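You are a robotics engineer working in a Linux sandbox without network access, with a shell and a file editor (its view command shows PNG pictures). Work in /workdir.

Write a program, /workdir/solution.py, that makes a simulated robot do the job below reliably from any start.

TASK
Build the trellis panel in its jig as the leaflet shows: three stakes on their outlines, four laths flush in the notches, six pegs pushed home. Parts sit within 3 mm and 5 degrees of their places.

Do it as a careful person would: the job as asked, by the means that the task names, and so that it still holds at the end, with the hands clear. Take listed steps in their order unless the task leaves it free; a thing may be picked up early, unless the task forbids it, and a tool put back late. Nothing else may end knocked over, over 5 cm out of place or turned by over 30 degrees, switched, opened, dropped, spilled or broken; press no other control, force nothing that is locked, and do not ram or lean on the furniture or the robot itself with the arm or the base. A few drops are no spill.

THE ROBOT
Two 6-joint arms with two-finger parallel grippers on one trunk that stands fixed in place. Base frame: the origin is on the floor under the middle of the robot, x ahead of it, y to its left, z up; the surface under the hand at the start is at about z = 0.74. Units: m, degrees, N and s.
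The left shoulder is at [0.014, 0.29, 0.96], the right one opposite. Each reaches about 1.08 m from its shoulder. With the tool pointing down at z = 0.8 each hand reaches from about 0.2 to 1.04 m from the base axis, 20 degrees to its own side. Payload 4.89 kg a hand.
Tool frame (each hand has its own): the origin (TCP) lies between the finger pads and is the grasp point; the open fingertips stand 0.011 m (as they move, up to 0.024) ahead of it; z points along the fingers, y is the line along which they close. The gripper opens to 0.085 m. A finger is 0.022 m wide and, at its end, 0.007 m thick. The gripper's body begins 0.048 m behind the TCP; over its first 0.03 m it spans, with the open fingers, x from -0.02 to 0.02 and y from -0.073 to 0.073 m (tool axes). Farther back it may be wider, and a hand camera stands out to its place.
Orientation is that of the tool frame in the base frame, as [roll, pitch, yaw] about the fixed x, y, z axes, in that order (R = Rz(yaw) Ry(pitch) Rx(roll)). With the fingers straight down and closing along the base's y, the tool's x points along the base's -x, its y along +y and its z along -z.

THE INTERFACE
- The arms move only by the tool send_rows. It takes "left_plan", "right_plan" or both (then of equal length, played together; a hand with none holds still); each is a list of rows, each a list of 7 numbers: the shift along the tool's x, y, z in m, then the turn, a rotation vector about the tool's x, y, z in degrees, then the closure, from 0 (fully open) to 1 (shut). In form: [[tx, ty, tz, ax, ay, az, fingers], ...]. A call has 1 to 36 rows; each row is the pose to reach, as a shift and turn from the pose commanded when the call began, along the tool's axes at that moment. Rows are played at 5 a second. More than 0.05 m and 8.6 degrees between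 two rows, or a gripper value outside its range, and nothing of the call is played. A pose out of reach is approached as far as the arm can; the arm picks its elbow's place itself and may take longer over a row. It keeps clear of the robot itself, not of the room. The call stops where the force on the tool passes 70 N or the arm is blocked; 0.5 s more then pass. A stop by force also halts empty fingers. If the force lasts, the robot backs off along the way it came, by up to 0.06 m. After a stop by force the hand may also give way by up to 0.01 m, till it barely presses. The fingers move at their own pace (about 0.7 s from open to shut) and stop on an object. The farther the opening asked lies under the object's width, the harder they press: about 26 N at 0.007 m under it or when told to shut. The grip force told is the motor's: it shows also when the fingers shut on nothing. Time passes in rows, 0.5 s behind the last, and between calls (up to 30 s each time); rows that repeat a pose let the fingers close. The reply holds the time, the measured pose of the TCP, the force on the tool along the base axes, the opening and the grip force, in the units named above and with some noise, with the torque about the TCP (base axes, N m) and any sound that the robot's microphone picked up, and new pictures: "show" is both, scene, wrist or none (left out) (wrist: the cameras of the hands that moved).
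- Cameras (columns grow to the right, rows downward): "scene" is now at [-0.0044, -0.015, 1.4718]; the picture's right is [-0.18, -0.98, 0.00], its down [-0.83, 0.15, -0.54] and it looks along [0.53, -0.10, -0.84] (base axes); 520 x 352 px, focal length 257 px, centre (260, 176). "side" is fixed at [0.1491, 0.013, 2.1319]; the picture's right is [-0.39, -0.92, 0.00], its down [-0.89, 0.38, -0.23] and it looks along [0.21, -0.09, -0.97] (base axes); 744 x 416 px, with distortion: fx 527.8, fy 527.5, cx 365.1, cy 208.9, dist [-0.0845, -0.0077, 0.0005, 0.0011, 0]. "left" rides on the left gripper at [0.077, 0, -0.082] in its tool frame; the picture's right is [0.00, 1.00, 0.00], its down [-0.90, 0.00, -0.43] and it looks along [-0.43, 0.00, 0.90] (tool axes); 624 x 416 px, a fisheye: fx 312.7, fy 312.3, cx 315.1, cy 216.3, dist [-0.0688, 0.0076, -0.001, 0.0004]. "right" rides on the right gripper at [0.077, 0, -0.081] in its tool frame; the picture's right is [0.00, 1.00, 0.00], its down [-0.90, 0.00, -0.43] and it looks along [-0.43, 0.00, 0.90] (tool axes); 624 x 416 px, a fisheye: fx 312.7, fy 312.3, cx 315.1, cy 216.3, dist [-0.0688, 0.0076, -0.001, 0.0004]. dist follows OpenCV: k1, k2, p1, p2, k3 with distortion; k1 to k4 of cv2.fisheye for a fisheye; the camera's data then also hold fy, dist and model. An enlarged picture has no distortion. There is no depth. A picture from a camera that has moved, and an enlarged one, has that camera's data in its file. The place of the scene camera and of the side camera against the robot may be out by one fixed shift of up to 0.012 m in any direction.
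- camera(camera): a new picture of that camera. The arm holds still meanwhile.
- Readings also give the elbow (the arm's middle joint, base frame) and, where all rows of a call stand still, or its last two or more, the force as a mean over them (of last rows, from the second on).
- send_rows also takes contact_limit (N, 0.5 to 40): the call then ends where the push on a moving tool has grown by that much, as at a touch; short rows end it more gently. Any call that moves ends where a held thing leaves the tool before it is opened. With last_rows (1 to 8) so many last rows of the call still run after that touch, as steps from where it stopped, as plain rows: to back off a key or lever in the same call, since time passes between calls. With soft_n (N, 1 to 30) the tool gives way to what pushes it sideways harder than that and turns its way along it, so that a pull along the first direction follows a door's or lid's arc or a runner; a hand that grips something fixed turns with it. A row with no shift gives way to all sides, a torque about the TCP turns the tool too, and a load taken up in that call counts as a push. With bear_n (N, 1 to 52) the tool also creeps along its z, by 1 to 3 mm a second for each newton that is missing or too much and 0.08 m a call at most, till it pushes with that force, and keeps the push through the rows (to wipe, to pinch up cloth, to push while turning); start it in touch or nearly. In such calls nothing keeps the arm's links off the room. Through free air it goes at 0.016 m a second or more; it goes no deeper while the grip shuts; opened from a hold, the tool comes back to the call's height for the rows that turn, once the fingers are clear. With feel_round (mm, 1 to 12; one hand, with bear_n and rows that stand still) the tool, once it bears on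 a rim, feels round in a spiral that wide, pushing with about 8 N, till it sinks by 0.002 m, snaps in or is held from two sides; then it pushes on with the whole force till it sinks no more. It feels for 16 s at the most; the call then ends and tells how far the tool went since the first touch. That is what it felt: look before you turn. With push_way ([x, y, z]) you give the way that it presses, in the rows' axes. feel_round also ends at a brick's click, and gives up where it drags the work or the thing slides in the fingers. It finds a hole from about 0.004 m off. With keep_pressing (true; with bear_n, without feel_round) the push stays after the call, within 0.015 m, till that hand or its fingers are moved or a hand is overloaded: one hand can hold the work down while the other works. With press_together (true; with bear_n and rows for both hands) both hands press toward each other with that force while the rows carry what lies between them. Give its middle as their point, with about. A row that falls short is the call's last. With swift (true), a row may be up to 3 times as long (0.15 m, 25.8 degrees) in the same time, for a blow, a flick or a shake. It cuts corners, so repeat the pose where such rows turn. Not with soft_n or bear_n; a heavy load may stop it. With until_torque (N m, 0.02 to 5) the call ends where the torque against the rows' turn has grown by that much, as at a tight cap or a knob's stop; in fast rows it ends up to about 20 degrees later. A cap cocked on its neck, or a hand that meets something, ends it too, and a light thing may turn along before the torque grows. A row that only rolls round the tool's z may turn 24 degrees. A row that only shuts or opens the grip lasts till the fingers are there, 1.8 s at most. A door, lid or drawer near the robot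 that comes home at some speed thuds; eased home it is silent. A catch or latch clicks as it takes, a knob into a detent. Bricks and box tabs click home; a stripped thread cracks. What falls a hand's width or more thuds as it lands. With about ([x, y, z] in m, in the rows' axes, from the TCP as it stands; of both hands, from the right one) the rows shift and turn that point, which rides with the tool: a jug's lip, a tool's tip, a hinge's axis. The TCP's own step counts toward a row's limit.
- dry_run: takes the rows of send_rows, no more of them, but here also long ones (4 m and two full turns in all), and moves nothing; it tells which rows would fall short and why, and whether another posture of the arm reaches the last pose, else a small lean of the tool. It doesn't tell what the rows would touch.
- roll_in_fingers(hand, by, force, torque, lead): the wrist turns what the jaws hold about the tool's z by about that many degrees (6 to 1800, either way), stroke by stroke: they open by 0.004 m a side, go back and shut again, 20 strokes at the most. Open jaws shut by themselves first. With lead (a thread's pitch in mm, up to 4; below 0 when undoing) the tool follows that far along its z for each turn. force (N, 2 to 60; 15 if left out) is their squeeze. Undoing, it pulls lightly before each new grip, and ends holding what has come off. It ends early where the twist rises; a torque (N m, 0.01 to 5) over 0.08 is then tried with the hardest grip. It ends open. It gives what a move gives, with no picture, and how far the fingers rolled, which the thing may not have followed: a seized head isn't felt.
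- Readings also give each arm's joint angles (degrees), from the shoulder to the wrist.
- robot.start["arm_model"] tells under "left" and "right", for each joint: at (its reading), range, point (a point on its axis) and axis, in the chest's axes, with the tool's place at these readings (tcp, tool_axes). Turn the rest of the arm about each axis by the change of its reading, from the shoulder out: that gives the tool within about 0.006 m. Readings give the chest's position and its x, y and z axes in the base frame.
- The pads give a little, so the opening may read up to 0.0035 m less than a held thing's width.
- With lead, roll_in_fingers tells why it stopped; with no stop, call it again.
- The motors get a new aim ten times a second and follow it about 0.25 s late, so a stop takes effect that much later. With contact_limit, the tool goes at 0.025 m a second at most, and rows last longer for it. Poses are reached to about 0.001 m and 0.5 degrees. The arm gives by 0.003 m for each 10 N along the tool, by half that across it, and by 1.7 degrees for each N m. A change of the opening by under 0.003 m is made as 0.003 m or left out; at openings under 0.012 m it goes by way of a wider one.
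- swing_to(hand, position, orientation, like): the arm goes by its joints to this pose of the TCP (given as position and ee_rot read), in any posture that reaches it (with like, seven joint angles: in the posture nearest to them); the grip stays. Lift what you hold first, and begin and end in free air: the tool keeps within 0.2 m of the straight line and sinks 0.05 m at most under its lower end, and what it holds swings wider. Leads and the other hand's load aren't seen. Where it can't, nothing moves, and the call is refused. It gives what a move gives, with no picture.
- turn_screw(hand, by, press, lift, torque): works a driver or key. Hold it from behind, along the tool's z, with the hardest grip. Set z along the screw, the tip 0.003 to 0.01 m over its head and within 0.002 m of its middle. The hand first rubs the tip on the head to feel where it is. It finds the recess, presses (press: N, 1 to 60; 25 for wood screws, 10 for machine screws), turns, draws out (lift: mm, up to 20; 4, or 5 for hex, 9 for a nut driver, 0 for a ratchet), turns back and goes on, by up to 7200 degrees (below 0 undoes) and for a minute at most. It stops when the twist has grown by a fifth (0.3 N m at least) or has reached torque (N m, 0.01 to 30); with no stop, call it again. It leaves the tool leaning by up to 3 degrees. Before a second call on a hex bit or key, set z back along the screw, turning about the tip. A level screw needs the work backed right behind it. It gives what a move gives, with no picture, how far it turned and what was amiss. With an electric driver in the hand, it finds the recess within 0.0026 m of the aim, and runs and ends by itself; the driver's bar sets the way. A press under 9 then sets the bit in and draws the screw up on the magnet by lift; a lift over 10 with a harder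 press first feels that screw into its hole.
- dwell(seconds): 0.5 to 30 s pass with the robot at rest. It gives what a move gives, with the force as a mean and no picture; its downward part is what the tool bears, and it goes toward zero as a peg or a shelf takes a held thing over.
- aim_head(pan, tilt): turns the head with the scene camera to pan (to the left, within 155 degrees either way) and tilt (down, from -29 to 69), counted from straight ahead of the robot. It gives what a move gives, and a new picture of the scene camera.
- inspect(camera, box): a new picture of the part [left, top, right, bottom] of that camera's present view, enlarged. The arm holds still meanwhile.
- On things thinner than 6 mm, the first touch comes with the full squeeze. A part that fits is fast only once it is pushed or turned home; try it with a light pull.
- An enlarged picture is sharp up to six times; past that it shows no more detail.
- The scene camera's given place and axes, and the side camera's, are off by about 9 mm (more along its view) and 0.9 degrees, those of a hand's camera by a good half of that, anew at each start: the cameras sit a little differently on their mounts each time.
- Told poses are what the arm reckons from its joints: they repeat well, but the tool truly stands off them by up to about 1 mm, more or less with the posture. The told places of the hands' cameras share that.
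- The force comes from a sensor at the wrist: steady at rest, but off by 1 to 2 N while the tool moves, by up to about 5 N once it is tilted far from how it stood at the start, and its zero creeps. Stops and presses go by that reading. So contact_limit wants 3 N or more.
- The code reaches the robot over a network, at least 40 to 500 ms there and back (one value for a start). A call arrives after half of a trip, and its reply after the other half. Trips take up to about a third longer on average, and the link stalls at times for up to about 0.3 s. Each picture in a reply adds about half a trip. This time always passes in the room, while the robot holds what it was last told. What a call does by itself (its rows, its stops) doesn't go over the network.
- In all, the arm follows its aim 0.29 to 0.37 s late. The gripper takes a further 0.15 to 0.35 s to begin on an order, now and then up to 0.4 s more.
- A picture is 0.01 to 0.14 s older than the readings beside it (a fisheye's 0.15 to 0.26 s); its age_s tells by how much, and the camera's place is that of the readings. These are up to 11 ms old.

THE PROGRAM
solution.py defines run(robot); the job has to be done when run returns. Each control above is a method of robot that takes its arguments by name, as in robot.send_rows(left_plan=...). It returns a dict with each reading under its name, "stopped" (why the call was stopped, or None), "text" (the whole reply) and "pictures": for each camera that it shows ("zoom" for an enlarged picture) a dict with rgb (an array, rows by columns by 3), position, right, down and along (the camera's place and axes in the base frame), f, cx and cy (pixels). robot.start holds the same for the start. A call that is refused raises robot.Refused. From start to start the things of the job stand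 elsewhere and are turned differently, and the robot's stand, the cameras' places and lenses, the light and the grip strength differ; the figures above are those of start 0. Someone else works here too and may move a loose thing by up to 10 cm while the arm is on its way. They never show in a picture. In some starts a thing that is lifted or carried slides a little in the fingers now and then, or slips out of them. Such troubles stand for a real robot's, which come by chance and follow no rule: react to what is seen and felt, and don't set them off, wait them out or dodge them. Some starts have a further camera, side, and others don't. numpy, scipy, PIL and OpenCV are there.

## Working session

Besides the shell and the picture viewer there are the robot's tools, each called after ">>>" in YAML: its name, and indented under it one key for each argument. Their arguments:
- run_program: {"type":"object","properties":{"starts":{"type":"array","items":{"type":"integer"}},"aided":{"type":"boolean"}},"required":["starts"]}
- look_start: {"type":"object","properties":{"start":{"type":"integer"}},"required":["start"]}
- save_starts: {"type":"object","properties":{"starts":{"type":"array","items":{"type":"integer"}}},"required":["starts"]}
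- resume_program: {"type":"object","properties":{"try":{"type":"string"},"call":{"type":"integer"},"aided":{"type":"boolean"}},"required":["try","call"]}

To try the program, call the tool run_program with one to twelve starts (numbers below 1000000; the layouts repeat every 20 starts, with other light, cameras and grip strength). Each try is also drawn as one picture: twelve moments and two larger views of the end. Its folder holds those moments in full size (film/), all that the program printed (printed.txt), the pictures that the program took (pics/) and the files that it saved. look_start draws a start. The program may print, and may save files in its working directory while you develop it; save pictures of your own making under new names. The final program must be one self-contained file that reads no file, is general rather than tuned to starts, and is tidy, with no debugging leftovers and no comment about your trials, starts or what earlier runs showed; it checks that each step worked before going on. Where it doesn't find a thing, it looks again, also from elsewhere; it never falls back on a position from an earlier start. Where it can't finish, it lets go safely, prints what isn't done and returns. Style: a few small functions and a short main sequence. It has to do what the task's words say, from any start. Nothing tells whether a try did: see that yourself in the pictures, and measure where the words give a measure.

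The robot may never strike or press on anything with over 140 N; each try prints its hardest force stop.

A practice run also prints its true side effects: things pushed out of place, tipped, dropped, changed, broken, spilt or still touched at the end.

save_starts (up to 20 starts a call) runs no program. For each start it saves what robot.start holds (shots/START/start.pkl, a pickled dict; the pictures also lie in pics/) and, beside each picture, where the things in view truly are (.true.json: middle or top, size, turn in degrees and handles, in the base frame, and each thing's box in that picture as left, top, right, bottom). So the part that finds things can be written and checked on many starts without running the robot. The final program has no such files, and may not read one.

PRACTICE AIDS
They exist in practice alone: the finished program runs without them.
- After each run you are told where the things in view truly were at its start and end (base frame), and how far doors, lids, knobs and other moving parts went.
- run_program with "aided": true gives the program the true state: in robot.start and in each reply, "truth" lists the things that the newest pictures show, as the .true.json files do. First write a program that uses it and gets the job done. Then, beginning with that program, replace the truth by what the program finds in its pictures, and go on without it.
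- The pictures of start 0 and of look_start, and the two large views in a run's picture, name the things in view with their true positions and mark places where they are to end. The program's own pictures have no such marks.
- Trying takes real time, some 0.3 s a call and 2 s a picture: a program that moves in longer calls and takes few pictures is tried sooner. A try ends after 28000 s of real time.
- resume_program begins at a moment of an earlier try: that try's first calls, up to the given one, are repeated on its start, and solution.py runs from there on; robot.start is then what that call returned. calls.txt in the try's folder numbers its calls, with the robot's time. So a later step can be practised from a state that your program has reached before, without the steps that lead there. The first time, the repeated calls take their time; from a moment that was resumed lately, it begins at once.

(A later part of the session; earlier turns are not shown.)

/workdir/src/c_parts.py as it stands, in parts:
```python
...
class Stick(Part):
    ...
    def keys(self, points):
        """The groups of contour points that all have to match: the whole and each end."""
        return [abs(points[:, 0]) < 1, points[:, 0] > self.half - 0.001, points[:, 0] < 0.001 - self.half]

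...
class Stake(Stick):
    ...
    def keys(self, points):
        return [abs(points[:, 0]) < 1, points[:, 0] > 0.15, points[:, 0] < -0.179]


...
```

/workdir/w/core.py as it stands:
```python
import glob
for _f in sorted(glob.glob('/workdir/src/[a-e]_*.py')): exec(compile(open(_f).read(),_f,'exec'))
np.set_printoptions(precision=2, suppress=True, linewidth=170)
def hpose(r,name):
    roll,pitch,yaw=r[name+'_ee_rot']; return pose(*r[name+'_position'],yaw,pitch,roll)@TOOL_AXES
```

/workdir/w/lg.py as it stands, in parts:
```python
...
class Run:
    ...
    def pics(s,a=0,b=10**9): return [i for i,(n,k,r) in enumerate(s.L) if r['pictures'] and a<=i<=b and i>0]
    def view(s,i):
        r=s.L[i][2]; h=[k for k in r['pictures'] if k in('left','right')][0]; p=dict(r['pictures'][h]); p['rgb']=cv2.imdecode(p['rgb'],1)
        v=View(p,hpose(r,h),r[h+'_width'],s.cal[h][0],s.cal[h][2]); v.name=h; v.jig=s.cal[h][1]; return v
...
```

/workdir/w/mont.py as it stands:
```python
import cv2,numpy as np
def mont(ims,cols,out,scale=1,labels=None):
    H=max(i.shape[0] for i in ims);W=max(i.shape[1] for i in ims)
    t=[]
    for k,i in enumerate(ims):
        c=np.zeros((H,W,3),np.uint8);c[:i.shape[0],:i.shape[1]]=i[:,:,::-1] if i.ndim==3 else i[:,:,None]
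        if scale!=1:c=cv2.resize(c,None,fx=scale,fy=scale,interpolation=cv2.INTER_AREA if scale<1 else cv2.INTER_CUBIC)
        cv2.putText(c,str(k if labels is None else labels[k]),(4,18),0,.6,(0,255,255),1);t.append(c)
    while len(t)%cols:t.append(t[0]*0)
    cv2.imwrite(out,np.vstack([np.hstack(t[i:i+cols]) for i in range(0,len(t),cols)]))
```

```bash
cd /workdir; ls runs; cut -c1-150 runs/009_start2/notes.txt
```

```text
002_start0
003_start0
004_start0
005_start0
005_start1
005_start2
005_start3
005_start4
005_start5
005_start6
005_start7
005_start8
005_start9
006_start11
006_start12
006_start13
006_start15
006_start18
006_start19
007_start12
008_start0
009_start0
009_start1
009_start2
009_start3
009_start4
009_start8
25 calibrated left [597.83   9.77 751.99] 89.952 0.751 [0.74 0.06 0.74] -4.0
47 calibrated right [597.68   9.87 752.2 ] 90.01 0.74 [0.74 0.08 0.74] -4.0
56 examined stake [471.53  20.17 747.71] 89.981 [ 0. -0.  1.] 0.674
56 plan 0.72 left 89.981 0.032 [-37.5  -0.   19. ]
60 hover 0.921
65 down 0.876 None
66 grip 0.02
71 in hand [-0.1   0.08 -0.64] [ 0.   -0.06  0.  ] 0.952
76 in hand [-0.02  0.02 -0.07] [-0.    0.1   0.02] 0.944
81 inserted [ 0.07 -0.18 -0.44] [-1.79  1.11  5.81] None
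82 pressed [ 0.07 -0.28 -0.64] [0.16 0.07 0.01] [-5.74  3.23 18.2 ] None
96 examined stake [426.4   38.12 747.85] 92.985 [ 0. -0.  1.] 0.806
96 plan 0.708 left -87.015 0.032 [37.5  0.  19. ]
99 hover 0.964
104 down 0.385 None
105 grip 0.02
110 in hand [-0.32 -0.05 -0.72] [-0.   -0.05 -0.13] 0.975
115 in hand [ 0.05  0.   -0.  ] [-0.   -0.11 -0.01] 0.975
120 inserted [-0.09 -0.12 -0.06] [-1.41  0.71  6.11] None
121 pressed [-0.09 -0.02 -0.16] [-0.01  0.21  0.06] [-4.35  2.75 17.99] None
135 examined stake [373.57  36.18 747.67] -88.428 [0. 0. 1.] 0.84
135 plan 0.714 left -88.428 0.032 [-37.5   0.   19. ]
138 hover 0.938
143 down 0.553 None
144 grip 0.02
150 in hand [ 0.46  0.25 -0.71] [-0.    0.03 -0.45] 0.896
155 in hand [-0.01  0.04 -0.01] [-0.    0.09  0.04] 0.896
160 inserted [-0.31  0.52 -0.27] [-0.17 -0.37  1.85] stopped in row 11 (left hand): the force on the to
161 pressed [-0.21  0.32 -0.36] [-0.11  0.07  0.05] [-3.92  3.42 17.61] None
175 examined drilled lath [432.86 358.19 749.12] 8.208 [-0.  0.  1.] 0.965
175 plan 0.033 left 8.208 0.032 [-30.  -0.  19.]
178 hover 1.0
183 down 0.455 None
184 grip 0.02
189 in hand [ 0.24 -0.1  -0.18] [ 0.   -0.34  0.13] 0.835
194 in hand [-0.1  -0.    0.11] [-0.   -0.15  0.02] 0.837
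196 inserted [ 0.3  -0.39  0.65] [-0.03  0.06  0.7 ] stopped in row 11 (left hand): the force on the to
197 pressed [ 0.4  -0.49  0.55] [ 0.01 -0.31 -0.11] [-3.73  3.91 17.55] None
211 examined drilled lath [661.61 359.18 748.39] -10.61 [-0.  0.  1.] 0.989
211 plan 0.043 left -10.61 0.032 [-30.   0.  19.]
214 hover 1.0
219 down 0.538 None
220 grip 0.02
225 in hand [-0.41 -0.15  0.45] [-0.   -0.19 -0.11] 0.866
230 in hand [-0.01 -0.01  0.34] [ 0.   -0.18 -0.01] 0.874
235 inserted [0.06 0.01 0.83] [-0.59  0.03  0.29] stopped in row 10 (left hand): the force on the to
236 pressed [ 0.36 -0.19  0.73] [ 0.26 -0.12  0.02] [-4.95  2.39 17.84] None
250 examined long lath [647.43 427.35 748.53] -4.363 [-0. -0.  1.] 0.991
250 plan 0.018 left -4.363 0.032 [-30.   0.  19.]
253 hover 1.0
258 down 0.817 None
259 grip 0.02
264 in hand [-0.08  0.43  0.42] [-0.   -0.06 -0.21] 0.836
269 in hand [-0.04 -0.01  0.25] [ 0.   -0.12  0.01] 0.869
274 inserted [-0.15 -0.48  0.73] [0.25 0.27 1.42] stopped in row 10 (left hand): the force on the to
275 pressed [-0.06 -0.48  0.63] [-0.16 -0.27  0.15] [-3.71  3.34 17.04] None
289 examined long lath [522.03 271.53 748.5 ] 177.972 [ 0. -0.  1.] 0.967
289 plan 0.008 left -2.028 0.032 [30.  0. 19.]
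292 hover 1.0
297 down 0.905 None
298 grip 0.02
303 in hand [-0.44 -0.4   0.39] [-0.    0.21 -0.38] 0.868
308 in hand [ 0.03 -0.    0.27] [-0.    0.16  0.02] 0.847
313 inserted [-0.07 -0.03  0.92] [ 0.14 -0.17  1.04] stopped in row 11 (left hand): the force on the to
314 pressed [ 0.13 -0.23  0.73] [ 0.05 -0.32  0.17] [-4.27  2.7  17.43] None
329 examined peg [661.46 -51.71 766.05] -0.202 [-0.99 -0.   -0.11] 0.192
336 examined peg [668.87  24.21 763.57] 37.962 [-1.    0.   -0.04] 0.278
343 examined peg [926.52 468.95 789.62] 177.631 [-0.68  0.05  0.74] 0.268
350 examined peg [ 523.22 -118.78  758.94] -132.057 [-0.71 -0.06  0.7 ] 0.4
360 examined peg [ 661.32 -155.06  767.44] -0.878 [-1.   -0.   -0.06] 0.287
370 examined peg [ 466.18 -203.58  754.36] -0.0 [0. 0. 1.] 0.976
370 plan 0.0 right -0.0 0.026 [ 0.   0.  25.5]
373 hover 1.0
378 down 0.64 None
379 grip 0.014
384 in hand [ 0.28  0.12 -0.38] [-0.   -0.48 -0.  ] 1.0
389 in hand [ 0.28 -0.04 -0.17] [-0.32 -1.24  0.  ] 0.75
394 peg in [-0.23 -0.21  0.5 ] [-0.83 -0.12  1.11] None
404   push 4 [ 0.69 -0.08 -1.1 ] [0.76 0.72 1.06] stopped in row 21 (right hand): the force on the t
405   push 12 [ 0.39 -0.18 -1.1 ] [1.36 0.42 2.86] stopped in row 8 (right hand): the force on the to
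406   push 25 [ 0.59  0.02 -1.5 ] [-2.44 -1.28 25.26] None
407   push 40 [ 1.39  0.32 -1.6 ] [-7.64 -4.28 57.26] None
418 examined peg [ 374.24 -309.36  754.05] -0.0 [0. 0. 1.] 0.947
418 plan 0.0 right -0.0 0.026 [ 0.   0.  25.5]
421 hover 1.0
426 down 1.056 None
427 grip 0.014
432 in hand [-0.49  0.39 -0.68] [-0.18 -0.57  0.03] 1.0
437 in hand [ 0.28 -0.08 -0.09] [-0.4  -1.82  0.02] 0.72
442 peg in [ 0.    0.72 -0.27] [-0.05 -0.17 -0.31] None
452   push 4 [ 0.59  0.53 -1.1 ] [0.46 0.38 0.24] stopped in row 22 (right hand): the force on the t
453   push 12 [ 0.49  0.43 -1.1 ] [-0.04  0.28  0.64] stopped in row 8 (right hand): the force on the to
454   push 25 [ 0.39  0.03 -1.5 ] [-2.84  0.78 24.64] None
455   push 40 [ 0.89  0.23 -1.6 ] [-8.94 -2.12 58.94] None
466 examined peg [ 669.62 -267.37  754.09] -0.0 [0. 0. 1.] 0.958
466 plan 0.0 right -0.0 0.026 [ 0.   0.  25.5]
469 hover 1.0
474 down 1.072 None
475 grip 0.014
480 in hand [-0.82 -0.96 -0.48] [-0.31  0.41  0.01] 1.0
485 in hand [-0.12  0.09  0.09] [1.   0.3  0.01] 0.667
490 peg in [ 0.42  0.13 -0.26] [-0.34 -0.25  0.34] None
500   push 4 [-0.31 -0.16 -1.  ] [-0.3   0.41  0.43] stopped in row 22 (right hand): the force on the t
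501   push 12 [-0.21 -0.26 -1.  ] [0.   0.51 1.73] stopped in row 7 (right hand): the force on the to
502   push 25 [-0.11 -0.16 -1.  ] [-0.4   0.71  2.33] stopped in row 12 (right hand): the force on the t
503   push 40 [ 0.09 -0.06 -1.6 ] [-9.8  -3.19 39.93] None
514 examined peg [678.17  85.61 742.52] -0.0 [0. 0. 1.] 0.284
523 examined peg [ 460.25 -390.6   754.34] -0.0 [0. 0. 1.] 1.0
523 plan 0.0 right -0.0 0.026 [ 0.   0.  25.5]
526 hover 0.938
531 down 0.667 None
532 grip 0.014
537 in hand [ 0.21  0.02 -0.41] [-0.7 -0.1  0. ] 1.0
542 in hand [ 0.21  0.05 -0.22] [ 0.38 -0.52 -0.01] 0.714
547 peg in [-0.2   1.09  0.21] [0.69 0.3  1.38] None
557   push 4 [ 0.23  0.02 -0.9 ] [ 0.17 -0.41  0.95] stopped in row 22 (right hand): the force on the t
558   push 12 [ 0.13  0.12 -0.9 ] [-0.53 -0.01  0.95] stopped in row 8 (right hand): the force on the to
559   push 25 [ 0.33  0.22 -1.3 ] [-3.13 -3.41 23.55] None
560   push 40 [ 0.83  0.42 -1.7 ] [-7.93 -8.31 52.45] None
571 examined peg [ 417.79 -184.39  754.15] -0.0 [0. 0. 1.] 0.952
571 plan 0.0 right -0.0 0.026 [ 0.   0.  25.5]
574 hover 0.969
579 down 0.592 None
580 grip 0.014
585 in hand [ 0.21  0.29 -0.07] [-1.39 -0.09  0.02] 1.0
590 in hand [ 0.19  0.05 -0.12] [ 0.16 -1.1   0.02] 0.704
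595 peg in [0.46 0.73 0.93] [-0.74 -0.79 -0.05] None
605   push 4 [ 0.53 -0.07 -0.9 ] [-0.48  0.19  1.54] stopped in row 21 (right hand): the force on the t
606   push 12 [ 0.43 -0.07 -0.9 ] [-0.48 -0.01  2.34] stopped in row 8 (right hand): the force on the to
607   push 25 [ 0.53  0.03 -1.3 ] [-5.68 -4.11 24.14] None
608   push 40 [ 0.63  0.33 -1.6 ] [-10.68  -9.81  56.54] None
619 examined peg [ 449.48 -274.86  753.78] -0.0 [0. 0. 1.] 0.929
619 plan 0.0 right -0.0 0.026 [ 0.   0.  25.5]
622 hover 0.906
627 down 1.03 None
628 grip 0.014
633 in hand [ 0.1   0.01 -0.01] [-0.18  0.13 -0.  ] 1.0
638 in hand [ 0.19 -0.02  0.11] [-0.05 -2.36  0.  ] 0.808
643 peg in [ 0.24 -0.09  0.56] [-0.31 -2.13 -0.2 ] None
653   push 4 [ 0.03 -0.26 -0.9 ] [-0.35  0.6   0.42] stopped in row 23 (right hand): the force on the t
654   push 12 [ 0.03 -0.26 -0.9 ] [-0.05  0.8   1.02] stopped in row 8 (right hand): the force on the to
655   push 25 [ 0.33 -0.26 -1.3 ] [-4.75 -3.9  24.12] None
656   push 40 [ 0.43  0.44 -1.6 ] [-10.35  -8.    57.62] None
660 end 1316.5
```

```bash
cd /workdir; for s in 0 1 3 4 8; do echo == $s; grep -v -e push -e hover -e "grip " -e "down " -e calibrated runs/009_start$s/notes.txt | grep -e FAILED -e '!!' -e inserted -e 'peg in' -e pressed | cut -c1-130; done
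```

```text
== 0
79 inserted [ 0.34 -0.35 -0.43] [ 0.07 -0.01  0.51] stopped in row 11 (right hand): the force on the t
80 pressed [ 0.34 -0.45 -0.64] [0.03 0.2  0.05] [-4.97 -2.42 17.48] None
124 inserted [ 0.47  0.12 -0.63] [-1.84 -0.79  5.87] None
125 pressed [ 0.47  0.12 -0.63] [ 0.13  0.1  -0.19] [-4.74 -2.45 18.38] None
169 inserted [-0.18  0.09 -0.51] [-0.6  -0.05  1.31] stopped in row 11 (right hand): the force on the t
170 pressed [-0.28  0.19 -0.51] [-0.1   0.22 -0.24] [-3.72  0.23 18.02] None
206 inserted [-0.02 -0.23  6.17] [ 0.   -0.11  0.51] stopped in row 9 (left hand): the force on the too
207 pressed [ 0.07 -0.33 -0.33] [ 0.21 -0.28 -0.04] [-1.67  3.33 15.29] None
245 inserted [ 0.05 -0.55 -0.11] [-0.16  0.    1.49] stopped in row 11 (left hand): the force on the to
246 pressed [ 0.05 -0.65 -0.41] [-0.25 -0.19 -0.22] [-3.36  2.41 17.31] None
285 inserted [ 0.31 -0.15  0.51] [ 0.   -0.62  1.74] stopped in row 11 (right hand): the force on the t
286 pressed [ 0.41 -0.15  0.21] [-0.28 -0.42  0.22] [-3.9  -1.46 17.19] None
326 inserted [-0.21  0.28  0.24] [-0.17 -0.18  0.52] stopped in row 10 (left hand): the force on the to
327 pressed [-0.01  0.08  0.13] [-0.28 -0.08  0.07] [-3.54  3.51 17.43] None
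379 peg in [ 0.35 -0.41 -0.07] [ 1.04  0.29 -0.03] None
426 peg in [0.47 0.33 0.22] [ 0.5  -0.1   0.63] None
473 peg in [ 0.27 -0.22 -0.15] [-0.46  0.18  0.19] None
520 peg in [ 0.33 -0.6   0.14] [0.31 0.58 0.5 ] None
566 peg in [ 0.04 -0.03  0.63] [3.06 1.84 0.35] None
621 peg in [0.31 0.16 1.29] [0.51 0.39 1.29] None
== 1
80 inserted [ 0.2   0.59 -0.21] [-1.3   1.05  6.02] None
81 pressed [ 0.2   0.69 -0.31] [-0.05  0.15  0.09] [-5.32  3.08 17.76] None
121 inserted [ 0.22 -0.12 -0.24] [-0.16  0.35  1.88] stopped in row 11 (left hand): the force on the to
122 pressed [ 0.22 -0.22 -0.34] [ 0.13  0.25 -0.03] [-5.01  2.91 17.84] None
160 inserted [-0.07 -0.32 -0.26] [-0.51 -0.22  4.88] None
161 pressed [-0.07 -0.32 -0.26] [ 0.01 -0.02 -0.05] [-4.43 -2.03 18.72] None
200 inserted [ 0.03 -0.52  6.98] [-0.43 -0.65  0.53] stopped in row 7 (left hand): the force on the too
201 pressed [ 0.15 -0.68  0.68] [ 0.07  0.12 -0.1 ] [-3.56  2.47 14.95] None
239 inserted [0.19 0.09 6.67] [ 0.07  0.41 -0.49] stopped in row 8 (left hand): the force on the too
240 pressed [ 0.18 -0.14  0.37] [ 0.03 -0.21  0.19] [-4.31  2.75 15.72] None
278 inserted [-0.1  -0.16  6.05] [0.52 0.92 1.08] stopped in row 8 (left hand): the force on the too
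279 pressed [ 0.5  -0.26  5.85] [-0.16 -0.15 -0.02] [-1.28  3.29 16.88] None
317 inserted [0.   0.11 0.7 ] [0.04 0.02 0.77] stopped in row 11 (left hand): the force on the to
318 pressed [0.2  0.02 0.61] [-0.1  -0.33 -0.26] [-1.95  3.04 17.57] None
383 peg in [ 0.04 -0.13  0.35] [0.46 0.25 0.34] None
431 peg in [ 0.6   0.2  11.34] [0.19 1.02 4.39] stopped in row 10 (right hand): the force on the t
481 peg in [-0.15 -0.14  0.05] [-0.27 -0.27  0.15] None
525 peg in [ 0.32  0.28 -0.23] [-0.06 -0.28  0.  ] None
561 !!stop stopped in row 1 (right hand): the held thing left the tool; the commanded pose is now the measured one
561 FAILED the right hand was stopped on its way: stopped in row 1 (right hand): the held thing left the tool; the commanded pose 
602 peg in [ 0.24 -0.16  0.14] [ 0.38 -0.2  -0.03] None
718 FAILED no peg was found
830 FAILED no peg was found
935 FAILED no peg was found
== 3
81 inserted [-0.01 -0.02 -0.14] [-0.75 -0.15  4.53] None
82 pressed [-0.01 -0.02 -0.24] [0.14 0.13 0.07] [-4.96  1.93 17.94] None
120 inserted [ 0.16  0.02 -0.13] [-1.66  0.37  5.75] None
121 pressed [ 0.16  0.02 -0.13] [ 0.19  0.2  -0.03] [-4.64  1.97 18.29] None
160 inserted [ 0.32 -0.13 -0.02] [1.55 0.03 4.5 ] None
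161 pressed [ 0.32 -0.13 -0.12] [-0.03  0.27  0.06] [-1.83 -3.02 18.41] None
199 inserted [ 0.39 -0.06  0.61] [-0.44  0.51  1.46] stopped in row 11 (left hand): the force on the to
200 pressed [ 0.69 -0.26  0.51] [-0.16  0.04  0.17] [-3.31  3.92 17.57] None
235 inserted [ 0.31 -0.3   0.67] [ 0.2  -0.96  0.1 ] stopped in row 10 (left hand): the force on the to
236 pressed [ 0.41 -0.3   0.57] [ 0.3  -0.1  -0.18] [-4.73  1.39 17.62] None
274 inserted [ 0.15 -0.17  5.62] [0.03 0.5  0.1 ] stopped in row 9 (left hand): the force on the too
275 pressed [ 0.15 -0.47  5.52] [-0.03 -0.14 -0.1 ] [-1.85  3.11 15.52] None
313 inserted [ 0.01 -0.04  1.01] [ 0.94 -0.07  0.78] stopped in row 11 (left hand): the force on the to
314 pressed [ 0.21 -0.14  0.91] [-0.08 -0.08 -0.19] [-3.66  2.4  17.17] None
367 peg in [-0.4  -0.34  0.56] [0.52 0.57 0.13] None
413 peg in [ 0.18  0.23 -0.3 ] [-0.01 -0.22 -0.16] None
461 peg in [ 0.2  -0.29 -0.21] [-0.42 -0.25  0.56] None
508 peg in [-0.16  0.3   0.21] [-0.22  0.21  0.4 ] None
556 peg in [ 0.18 -0.17  0.69] [0.37 0.06 0.51] None
677 FAILED no peg was found
791 FAILED no peg was found
917 FAILED no peg was found
== 4
67 !!stop stopped in row 1 (right hand): the held thing left the tool; the commanded pose is now the measured one
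== 8
80 inserted [-0.12 -0.03 -0.28] [ 0.28 -0.28  5.2 ] None
81 pressed [ 0.07 -0.04 -3.68] [ 0.36 -0.3   0.23] [-3.81  1.84 16.41] None
121 inserted [-0.18  0.19 -0.24] [-1.54  1.34  5.47] None
122 pressed [ 0.41 -0.03 -3.44] [ 0.03 -0.19  0.06] [-4.27  3.16 16.37] None
150 !!stop stopped in row 1 (right hand): the held thing left the tool; the commanded pose is now the measured one
150 FAILED the right hand was stopped on its way: stopped in row 1 (right hand): the held thing left the tool; the commanded pose 
184 inserted [-0.09 -0.35 -0.31] [-2.05  0.04  6.22] None
185 pressed [ 0.03 -0.03 -2.91] [ 0.06 -0.1  -0.07] [-4.2  -1.25 17.08] None
231 inserted [ 0.61 -0.45  0.69] [0.01 0.63 1.07] stopped in row 11 (left hand): the force on the to
232 pressed [ 1.33 -0.45 -2.6 ] [-0.   -0.1  -0.02] [-1.99  3.97 16.28] None
270 inserted [0.22 0.44 0.84] [-1.75  1.55  7.32] None
271 pressed [ 1.01  0.24 -2.66] [ 0.06 -0.3  -0.22] [-2.45  2.96 15.78] None
309 inserted [-0.09 -0.06  0.73] [ 0.04 -0.57  1.75] stopped in row 10 (left hand): the force on the to
310 pressed [ 0.3  -0.26 -1.48] [ 0.31 -0.21 -0.38] [-1.91  2.39 16.25] None
350 inserted [-0.51  0.11  0.71] [-0.12  0.23  5.8 ] None
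351 pressed [ 0.3   0.02 -2.69] [ 0.02 -0.29  0.2 ] [-1.75  3.23 16.85] None
420 peg in [-0.24 -0.09  0.5 ] [ 0.18 -0.32  0.22] None
468 peg in [ 0.18 -0.   -0.16] [ 0.07 -0.49  0.49] None
525 peg in [-0.14  0.03 -0.42] [-0.02 -0.13  0.11] None
580 peg in [-0.74 -0.31 12.72] [0.91 0.08 0.73] stopped in row 8 (right hand): the force on the to
627 peg in [-0.01  0.05 -0.64] [ 0.64 -0.14  0.55] None
652 FAILED no plan
662 FAILED no plan
672 FAILED no plan
```

```bash
cd /workdir; grep -v -e hover -e "grip " -e "down " -e calibrated runs/009_start8/notes.txt | cut -c1-120 | sed -n '1,30p;48,200p'; cat runs/009_start4/notes.txt | cut -c1-150
```

```text
55 examined stake [462.94  -3.62 747.98] 89.996 [-0. -0.  1.] 0.74
55 plan 0.719 left -90.004 0.032 [37.5  0.  19. ]
70 in hand [ 0.25  0.   -0.45] [ 0.   -0.23 -0.06] 0.932
75 in hand [-0.02  0.01 -0.04] [-0.   -0.07 -0.01] 0.948
80 inserted [-0.12 -0.03 -0.28] [ 0.28 -0.28  5.2 ] None
81 pressed [ 0.07 -0.04 -3.68] [ 0.36 -0.3   0.23] [-3.81  1.84 16.41] None
95 examined stake [411.28 -35.87 747.42] 91.016 [-0. -0.  1.] 0.818
95 plan 0.715 left -88.984 0.032 [37.5  0.  19. ]
111 in hand [ 0.09 -0.41  0.29] [-0.   -0.26  0.44] 0.931
116 in hand [0.11 0.03 0.04] [-0.   -0.11 -0.03] 0.904
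121 inserted [-0.18  0.19 -0.24] [-1.54  1.34  5.47] None
122 pressed [ 0.41 -0.03 -3.44] [ 0.03 -0.19  0.06] [-4.27  3.16 16.37] None
136 examined stake [509.28 -76.33 748.3 ] 88.175 [ 0. -0.  1.] 0.691
136 plan 0.713 right 88.175 0.032 [-37.5  -0.   19. ]
150 !!stop stopped in row 1 (right hand): the held thing left the tool; the commanded pose is now the measured one
150 FAILED the right hand was stopped on its way: stopped in row 1 (right hand): the held thing left the tool; the comma
159 examined stake [587.72 -39.8  760.42] 89.841 [-0.  0.  1.] 0.738
159 plan 0.72 right 89.841 0.032 [-37.5  -0.   19. ]
174 in hand [0.75 0.54 0.59] [-0.   -0.51 -0.02] 0.923
179 in hand [-0.13  0.01  0.21] [-0.    0.04 -0.01] 0.923
184 inserted [-0.09 -0.35 -0.31] [-2.05  0.04  6.22] None
185 pressed [ 0.03 -0.03 -2.91] [ 0.06 -0.1  -0.07] [-4.2  -1.25 17.08] None
201 examined drilled lath [513.63 271.19 748.24] 172.132 [ 0. -0.  1.] 0.123
207 examined drilled lath [757.1  345.55 748.21] -140.901 [0. 0. 1.] 0.937
207 plan 0.157 left 39.099 0.032 [30.  0. 19.]
221 in hand [ 0.2  -0.18  0.59] [ 0.   -0.3   0.05] 0.895
226 in hand [-0.02  0.01  0.37] [0.   0.14 0.03] 0.93
231 inserted [ 0.61 -0.45  0.69] [0.01 0.63 1.07] stopped in row 11 (left hand): the force on the to
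232 pressed [ 1.33 -0.45 -2.6 ] [-0.   -0.1  -0.02] [-1.99  3.97 16.28] None
246 examined drilled lath [608.64 442.89 748.43] -5.157 [ 0. -0.  1.] 0.97
366 examined peg [713.18 -99.34 768.81] 93.688 [-0.5  -0.1   0.86] 0.115
372 examined peg [711.35 -55.8  765.23] -11.921 [-0.99 -0.01 -0.11] 0.205
382 examined peg [ 711.34 -175.02  765.15] 10.951 [-0.99  0.01 -0.14] 0.256
388 examined peg [572.28 -90.68 763.6 ] -100.907 [-1.   -0.   -0.05] 0.266
396 examined peg [ 454.89 -278.31  754.09] -0.0 [0. 0. 1.] 0.875
396 plan 0.0 right -0.0 0.026 [ 0.   0.  25.5]
410 in hand [ 0.5  -0.37 -0.27] [-0.09  0.26  0.02] 1.0
415 in hand [ 0.17  0.07 -0.17] [0.63 0.21 0.03] 0.714
420 peg in [-0.24 -0.09  0.5 ] [ 0.18 -0.32  0.22] None
430   push 4 [-0.13 -0.13 -1.19] [0.44 0.12 0.23] stopped in row 23 (right hand): the force on the t
431   push 12 [-0.03 -0.13 -1.29] [0.34 0.12 1.23] stopped in row 8 (right hand): the force on the to
432   push 25 [ 0.37  0.07 -1.69] [-6.16 -1.68 23.43] None
433   push 40 [ 0.97  0.38 -2.19] [-9.36 -3.18 54.13] None
444 examined peg [ 673.95 -444.48  754.21] -0.0 [0. 0. 1.] 0.868
444 plan 0.0 right -0.0 0.026 [ 0.   0.  25.5]
458 in hand [ 0.48  0.34 -0.47] [-0.66  0.26  0.05] 0.968
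463 in hand [ 0.1   0.22 -0.18] [ 2.2  -0.17  0.05] 0.633
468 peg in [ 0.18 -0.   -0.16] [ 0.07 -0.49  0.49] None
478   push 4 [ 0.17  0.22 -0.99] [0.11 0.09 1.54] stopped in row 22 (right hand): the force on the t
479   push 12 [ 0.27  0.22 -1.09] [0.51 0.09 1.54] stopped in row 8 (right hand): the force on the to
480   push 25 [ 0.17 -0.08 -1.49] [-4.69 -1.61 24.84] None
481   push 40 [ 0.57 -0.08 -2.19] [-12.79  -3.81  58.94] None
493 examined peg [725.74  34.55 743.17] -176.067 [-0.65 -0.09  0.76] 0.19
500 examined peg [ 820.17 -255.17  753.99] -0.0 [0. 0. 1.] 0.955
500 plan 0.12 right 30.0 0.026 [ 0.   0.  25.5]
515 in hand [ 0.58  0.34 -0.65] [-0.26 -0.09 -0.04] 1.0
520 in hand [ 0.03  0.18 -0.21] [ 0.28  1.02 -0.06] 0.645
525 peg in [-0.14  0.03 -0.42] [-0.02 -0.13  0.11] None
535   push 4 [-0.02  0.17 -1.19] [-0.76 -0.06  0.99] stopped in row 22 (right hand): the force on the t
536   push 12 [ 0.08  0.27 -1.29] [-0.46  0.14  1.39] stopped in row 8 (right hand): the force on the to
537   push 25 [ 0.28  0.17 -1.29] [-0.56  0.44  2.59] stopped in row 12 (right hand): the force on the t
538   push 40 [-0.13 -0.33 -1.89] [-8.96 -2.36 38.49] None
549 examined peg [722.44  34.12 740.73] -175.557 [-0.64 -0.1   0.76] 0.215
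556 examined peg [ 749.14 -237.27  754.14] -0.0 [0. 0. 1.] 0.868
556 plan 0.06 right -15.0 0.026 [ 0.   0.  25.5]
570 in hand [ 0.41 -0.8  -0.65] [-0.19 -0.42  0.  ] 1.0
575 in hand [ 0.41 -0.06 -0.16] [ 0.48 -2.38  0.02] 0.759
580 peg in [-0.74 -0.31 12.72] [0.91 0.08 0.73] stopped in row 8 (right hand): the force on the to
590   push 4 [-0.64 -0.13 -5.89] [0.04 0.22 0.13] None
591   push 12 [ 0.26 -0.13 -8.69] [ 0.14  0.32 -0.07] None
592   push 25 [  0.06  -0.03 -12.79] [ 0.24  0.02 -0.07] None
593   push 40 [  0.36  -0.23 -13.99] [-0.56 -1.28  4.03] None
603 examined peg [ 723.03 -293.67  754.29] -0.0 [0. 0. 1.] 0.81
603 plan 0.0 right -0.0 0.026 [ 0.   0.  25.5]
617 in hand [ 0.65 -0.06 -0.45] [ 0.15 -0.01  0.04] 1.0
622 in hand [-0.04  0.18 -0.05] [1.9  0.87 0.04] 0.6
627 peg in [-0.01  0.05 -0.64] [ 0.64 -0.14  0.55] None
637   push 4 [ 0.26  0.12 -1.19] [-0.11 -0.19  0.27] stopped in row 21 (right hand): the force on the t
638   push 12 [ 0.26  0.22 -1.29] [ 0.09 -0.29  0.97] stopped in row 8 (right hand): the force on the to
639   push 25 [ 0.36  0.32 -1.69] [-5.01 -4.09 22.67] None
640   push 40 [ 0.46  0.22 -2.09] [-10.21  -6.39  52.27] None
652 examined peg [764.96  31.34 746.46] 0.011 [-1.    0.   -0.01] 0.949
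652 FAILED no plan
662 examined peg [764.99  31.63 746.95] -0.284 [-1.  0.  0.] 0.897
662 FAILED no plan
672 examined peg [764.86  31.35 746.68] -0.182 [-1.    0.   -0.02] 0.944
672 FAILED no plan
674 end 1343.0
25 calibrated left [697.73 -90.06 752.55] 89.967 0.739 [ 0.88 -0.03  0.74] 4.0
47 calibrated right [697.66 -89.9  752.  ] 89.934 0.762 [ 0.88 -0.03  0.74] 4.0
55 examined stake [ 482.21 -110.82  747.97] 89.856 [ 0. -0.  1.] 0.695
55 plan 0.719 right 89.856 0.032 [-37.5   0.   19. ]
59 hover 0.926
64 down 0.412 None
65 grip 0.02
67 !!stop stopped in row 1 (right hand): the held thing left the tool; the commanded pose is now the measured one
67 end 148.8
```

```bash
cd /workdir; grep -v -e hover -e "grip " -e "down " -e calibrated runs/009_start1/notes.txt | cut -c1-120 | awk '$1>370 && $1<640'; ls runs/009_start1; cat runs/009_start1/calls.txt | sed -n '555,565p' | cut -c1-200
```

```text
373 in hand [ 0.01 -0.05 -0.02] [0.14 0.02 0.03] 1.0
378 in hand [-0.1   0.07  0.03] [0.63 0.36 0.02] 0.733
383 peg in [ 0.04 -0.13  0.35] [0.46 0.25 0.34] None
393   push 4 [-0.14  0.26 -1.04] [ 0.35 -0.28  0.88] stopped in row 22 (right hand): the force on the t
394   push 12 [-0.04  0.46 -1.04] [0.15 0.02 1.68] stopped in row 8 (right hand): the force on the to
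395   push 25 [ 0.16  0.25 -1.54] [-6.05  0.62 22.78] None
396   push 40 [ 0.96  0.45 -2.04] [-12.45  -1.28  54.98] None
407 examined peg [ 454.07 -258.06  754.25] -0.0 [0. 0. 1.] 0.986
407 plan 0.0 right -0.0 0.026 [ 0.   0.  25.5]
421 in hand [0.3  0.48 0.32] [-0.43 -0.33  0.  ] 1.0
426 in hand [-0.15  0.02  0.09] [0.66 0.75 0.01] 0.75
431 peg in [ 0.6   0.2  11.34] [0.19 1.02 4.39] stopped in row 10 (right hand): the force on the t
441   push 4 [-0.14 -0.53 -1.34] [0.09 0.18 1.44] stopped in row 22 (right hand): the force on the t
442   push 12 [-0.14 -0.43 -1.34] [ 0.49 -0.02  1.44] stopped in row 8 (right hand): the force on the to
443   push 25 [ 0.16  0.17 -1.64] [-6.51 -3.92 24.24] None
444   push 40 [ 0.46  0.27 -1.94] [-15.81  -3.92  56.54] None
456 examined peg [ 874.15 -259.53  754.65] -0.0 [0. 0. 1.] 0.976
456 plan 0.06 right 15.0 0.026 [ 0.   0.  25.5]
471 in hand [0.19 0.02 0.01] [0.01 0.66 0.01] 1.0
476 in hand [-0.1   0.01  0.05] [0.16 0.31 0.01] 0.724
481 peg in [-0.15 -0.14  0.05] [-0.27 -0.27  0.15] None
488   push 4 [ 0.36  0.58 -1.34] [-0.28  0.23  0.78] stopped in row 22 (right hand): the force on the t
489   push 12 [ 0.46  0.48 -1.34] [0.22 0.13 1.18] stopped in row 8 (right hand): the force on the to
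490   push 25 [ 0.66  0.58 -1.44] [-1.18 -0.17  2.48] stopped in row 12 (right hand): the force on the t
491   push 40 [ 1.06  0.68 -1.84] [-6.48 -1.87 36.68] None
501 examined peg [ 570.56 -280.78  754.2 ] -0.0 [0. 0. 1.] 0.833
501 plan 0.0 right -0.0 0.026 [ 0.   0.  25.5]
515 in hand [0.44 0.01 0.07] [ 0.33 -0.74  0.04] 1.0
520 in hand [-0.08  0.11  0.07] [0.4  0.4  0.03] 0.767
525 peg in [ 0.32  0.28 -0.23] [-0.06 -0.28  0.  ] None
535   push 4 [ 0.43 -0.04 -0.84] [ 0.   -0.7   1.98] stopped in row 22 (right hand): the force on the t
536   push 12 [ 0.53 -0.04 -0.94] [-0.1  -0.5   2.28] stopped in row 8 (right hand): the force on the to
537   push 25 [ 0.63  0.16 -1.34] [-2.9  -2.9  22.48] None
538   push 40 [ 1.12  0.66 -1.94] [-7.6  -6.9  50.48] None
549 examined peg [ 523.89 -345.99  754.24] -0.0 [0. 0. 1.] 1.0
549 plan 0.0 right -0.0 0.026 [ 0.   0.  25.5]
561 !!stop stopped in row 1 (right hand): the held thing left the tool; the commanded pose is now the measured one
561 FAILED the right hand was stopped on its way: stopped in row 1 (right hand): the held thing left the tool; the comma
571 examined peg [634.3   51.15 765.04] 169.273 [-1.    0.01  0.07] 0.338
578 examined peg [ 523.64 -345.75  754.23] -0.0 [0. 0. 1.] 0.987
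578 plan 0.0 right -0.0 0.026 [ 0.   0.  25.5]
592 in hand [-0.04 -0.02  0.14] [-0.4   0.38  0.  ] 1.0
597 in hand [-0.14  0.02  0.13] [ 0.13 -0.09  0.  ] 0.714
602 peg in [ 0.24 -0.16  0.14] [ 0.38 -0.2  -0.03] None
612   push 4 [-0.37  0.07 -1.04] [-0.49  0.34  1.01] stopped in row 23 (right hand): the force on the t
613   push 12 [-0.37  0.07 -1.04] [-0.09  0.04  1.21] stopped in row 8 (right hand): the force on the to
614   push 25 [ 0.03  0.17 -1.44] [-7.79 -3.96 22.71] None
615   push 40 [ 0.32  0.37 -1.84] [-13.29  -5.56  53.21] None
627 examined peg [623.61  56.59 760.84] -136.229 [-0.57  0.03  0.82] 0.278
cal.pkl
calls.txt
film
film.png
log.pkl
notes.txt
pics
printed.txt
solution.py
555 1075.9 s send_rows
556 1077.2 s send_rows
557 1079.3 s send_rows
558 1081.2 s send_rows
559 1082.5 s send_rows
560 1083.7 s send_rows
561 1084.2 s send_rows
562 1086.2 s send_rows
563 1088.3 s send_rows
564 1089.4 s send_rows
565 1091.8 s send_rows
```

```bash
cd /workdir/w; cat > t1.py <<'E'
from lg import *
for run,a,b,h in (('009_start1',557,562,'right'),('009_start8',144,151,'right'),('009_start4',64,67,'right')):
    R=Run(run); print(run)
    for i in range(a,b+1):
        n,k,r=R.L[i]; print(i,r['clock'],len(k.get(h+'_plan',[])),r[h+'_position'],r[h+'_width'],r[h+'_grasp_force'],r[h+'_ft_force'],(r['stopped'] or '')[:60])
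print(R.L[67][2]['text'])
print(R.L[67][2].keys())
E
python t1.py; cat ../runs/009_start4/printed.txt | tail -20
```

```text
009_start1
557 1079.3 7 [0.5239, -0.3461, 0.7797] 0.0265 0.1 [0.1, -0.1, 0.2] 
558 1081.2 3 [0.524, -0.3461, 0.7798] 0.0137 35.9 [-0.1, -0.4, 0.2] 
559 1082.5 3 [0.5239, -0.346, 0.7994] 0.0137 35.9 [0.4, 0.5, -0.3] 
560 1083.7 2 [0.5238, -0.3458, 0.8348] 0.0128 0.0 [0.6, 0.5, -0.5] 
561 1084.2 11 [0.5274, -0.3373, 0.8346] 0.0 26.1 [0.6, -0.4, 0.2] stopped in row 1 (right hand): the held thing left the tool;
562 1086.2 6 [0.5891, -0.3804, 1.0265] 0.0 26.1 [0.2, -0.4, 0.3] 
009_start8
144 292.5 3 [0.5076, -0.114, 0.7872] 0.032 0.0 [0.7, 0.0, 0.6] 
145 294.6 7 [0.5087, -0.1138, 0.7677] 0.032 0.0 [0.7, -0.4, 0.6] 
146 296.3 3 [0.5087, -0.1139, 0.7679] 0.0199 24.6 [0.5, 0.2, 1.4] 
147 297.6 3 [0.5085, -0.1138, 0.7874] 0.0199 24.8 [0.4, -0.3, 0.0] 
148 298.7 2 [0.5088, -0.1139, 0.8238] 0.0199 25.2 [0.4, 0.1, -0.3] 
149 300.1 3 [0.5886, -0.0776, 0.8223] 0.014 1.8 [0.0, -0.3, 0.5] 
150 300.4 1 [0.5886, -0.0778, 0.8219] 0.0 19.5 [0.2, -0.1, 0.4] stopped in row 1 (right hand): the held thing left the tool;
151 304.2 15 [0.5387, -0.0403, 1.0269] 0.0 19.4 [0.3, -0.5, 0.4] 
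009_start4
64 144.6 7 [0.4823, -0.1485, 0.7665] 0.0318 0.0 [0.0, 0.0, 0.7] 
65 146.6 3 [0.4823, -0.1485, 0.7667] 0.02 21.9 [-0.2, -0.1, 0.8] 
66 148.1 3 [0.482, -0.1488, 0.7872] 0.0163 2.1 [0.1, -0.1, 0.3] 
67 148.8 2 [0.4818, -0.1487, 0.7898] 0.0 16.8 [-0.5, 0.1, 0.1] stopped in row 1 (right hand): the held thing left the tool;
clock: 148.8
left_position: [0.4215, 0.6205, 1.08]
left_ee_rot: [-180.0, -0.2, -180.0]
left_ft_force: [-0.5, 1.0, 0.3]
left_wrist_torque: [-0.15, -0.08, 0.01]
left_width: 0.0851
left_grasp_force: 0.1
left_joint angles: [-47.8, -13.1, 0.0, 110.8, 97.5, 90.2, -47.8]
left_elbow: [0.0001, 0.3441, 1.3741]
right_position: [0.4818, -0.1487, 0.7898]
right_ee_rot: [-179.9, 0.3, -90.5]
right_ft_force: [-0.5, 0.1, 0.1]
right_wrist_torque: [-0.02, -0.07, 0.0]
right_width: 0.0
right_grasp_force: 16.8
right_joint angles: [17.1, 22.0, 0.0, 123.3, 145.6, 89.7, -72.4]
right_elbow: [0.21, -0.3659, 1.3542]
right joints allow a turn about the tool's z of: [240.0, -100.0]
chest position: [-0.0, -0.0, 0.96]
chest axes: [[1.0, 0.0, 0.0002], [0.0, 1.0, 0.0], [-0.0002, 0.0, 1.0]]
head pan, tilt: [-2.7, 49.1]
stopped in row 1 (right hand): the held thing left the tool; the commanded pose is now the measured one
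dict_keys(['stopped', 'text', 'clock', 'left_position', 'left_ee_rot', 'left_ft_force', 'left_wrist_torque', 'left_width', 'left_grasp_force', 'left_joint angles', 'left_elbow', 'right_position', 'right_ee_rot', 'right_ft_force', 'right_wrist_torque', 'right_width', 'right_grasp_force', 'right_joint angles', 'right_elbow', "right joints allow a turn about the tool's z of", 'chest position', 'chest axes', 'head pan, tilt', 'stopped in row 1 (right hand)', 'pictures'])
  File "solution.py", line 895, in build_in
    insert(cell, part, plan, deliver(cell, part, plan, pick(cell, part, plan)))
                             ~~~~~~~^^^^^^^^^^^^^^^^^^^^^^^^^^^^^^^^^^^^^^^^^^
  File "solution.py", line 839, in deliver
    cell.travel(hand, pose(z=0.035) @ plan.target @ inv(held), apply(held, part.corners))
    ~~~~~~~~~~~^^^^^^^^^^^^^^^^^^^^^^^^^^^^^^^^^^^^^^^^^^^^^^^^^^^^^^^^^^^^^^^^^^^^^^^^^^
  File "solution.py", line 690, in travel
    if not (hand.play(route) and (end[2, 3] < goal[2, 3] + 0.001 or hand.move(goal, 0.02))):
            ~~~~~~~~~^^^^^^^
  File "solution.py", line 607, in play
    self.read(self.robot.send_rows(**{self.name + "_plan": rows}, **options))
              ~~~~~~~~~~~~~~~~~~~~^^^^^^^^^^^^^^^^^^^^^^^^^^^^^^^^^^^^^^^^^^
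  File "solution.py", line 927, in f
    r = getattr(s.robot, n)(**kw); s.add(n, kw, r)
           ~~~~~~~~~~~~^^
Refused: row 1 steps farther than a row can; nothing moved
```

```bash
cd /workdir/w; cat mont.py truth.py; grep -h "in hand" ../runs/009_start*/notes.txt | python -c "
import sys,re
for l in sys.stdin:
    v=[float(x) for x in re.findall(r'-?\d+\.?\d*',l)]
    if max(map(abs,v[1:4]))>1 or max(map(abs,v[4:7]))>2.4 or v[7]<0.6: print(l.strip())
"; cat > t1.py <<'E'
from lg import *
ims=[]
for run,a,b in (('009_start1',265,285),('009_start3',262,281)):
    R=Run(run); P=R.pics(a,b); print(P)
    for i in P[-3:]: ims.append(R.view(i).picture['rgb'])
cv2.imwrite('/tmp/a.png',np.vstack([np.hstack(ims[:3]),np.hstack(ims[3:])])[...,::-1])
E
python t1.py
```

```text
import cv2,numpy as np
def mont(ims,cols,out,scale=1,labels=None):
    H=max(i.shape[0] for i in ims);W=max(i.shape[1] for i in ims)
    t=[]
    for k,i in enumerate(ims):
        c=np.zeros((H,W,3),np.uint8);c[:i.shape[0],:i.shape[1]]=i[:,:,::-1] if i.ndim==3 else i[:,:,None]
        if scale!=1:c=cv2.resize(c,None,fx=scale,fy=scale,interpolation=cv2.INTER_AREA if scale<1 else cv2.INTER_CUBIC)
        cv2.putText(c,str(k if labels is None else labels[k]),(4,18),0,.6,(0,255,255),1);t.append(c)
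    while len(t)%cols:t.append(t[0]*0)
    cv2.imwrite(out,np.vstack([np.hstack(t[i:i+cols]) for i in range(0,len(t),cols)]))
import json,glob
def truth(s):
    T={}
    for f in glob.glob(f'/workdir/shots/{s}/pics/*.true.json'):
        for t in json.load(open(f))['things']:
            T[(t['name'],tuple(t['centre']))]=t
    return sorted(T.values(),key=lambda t:(t['name'],t['centre']))
if __name__=='__main__':
  for s in range(20):
    print('--',s)
    T=truth(s)
    for n in sorted({t['name'] for t in T}):
        if n in('masking tape',):continue
        print('  ',n[:9],' '.join('(%d,%d,%d%s)'%(t['centre'][0]*1000,t['centre'][1]*1000,t['yaw'],'' if t['tilt']==0 else ' tilt%s'%t['tilt']) for t in T if t['name']==n),{(tuple(t['size']),tuple(t['foot_top_z'])) for t in T if t['name']==n} if s<3 else {t['foot_top_z'][0] for t in T if t['name']==n})
275 in hand [-0.3  -0.23  1.01] [-0.   -0.22  0.29] 0.929
299 in hand [-0.  -0.3  1.2] [0.   0.19 0.05] 0.918
[268, 273, 280, 283]
[264, 269, 276, 279]
```

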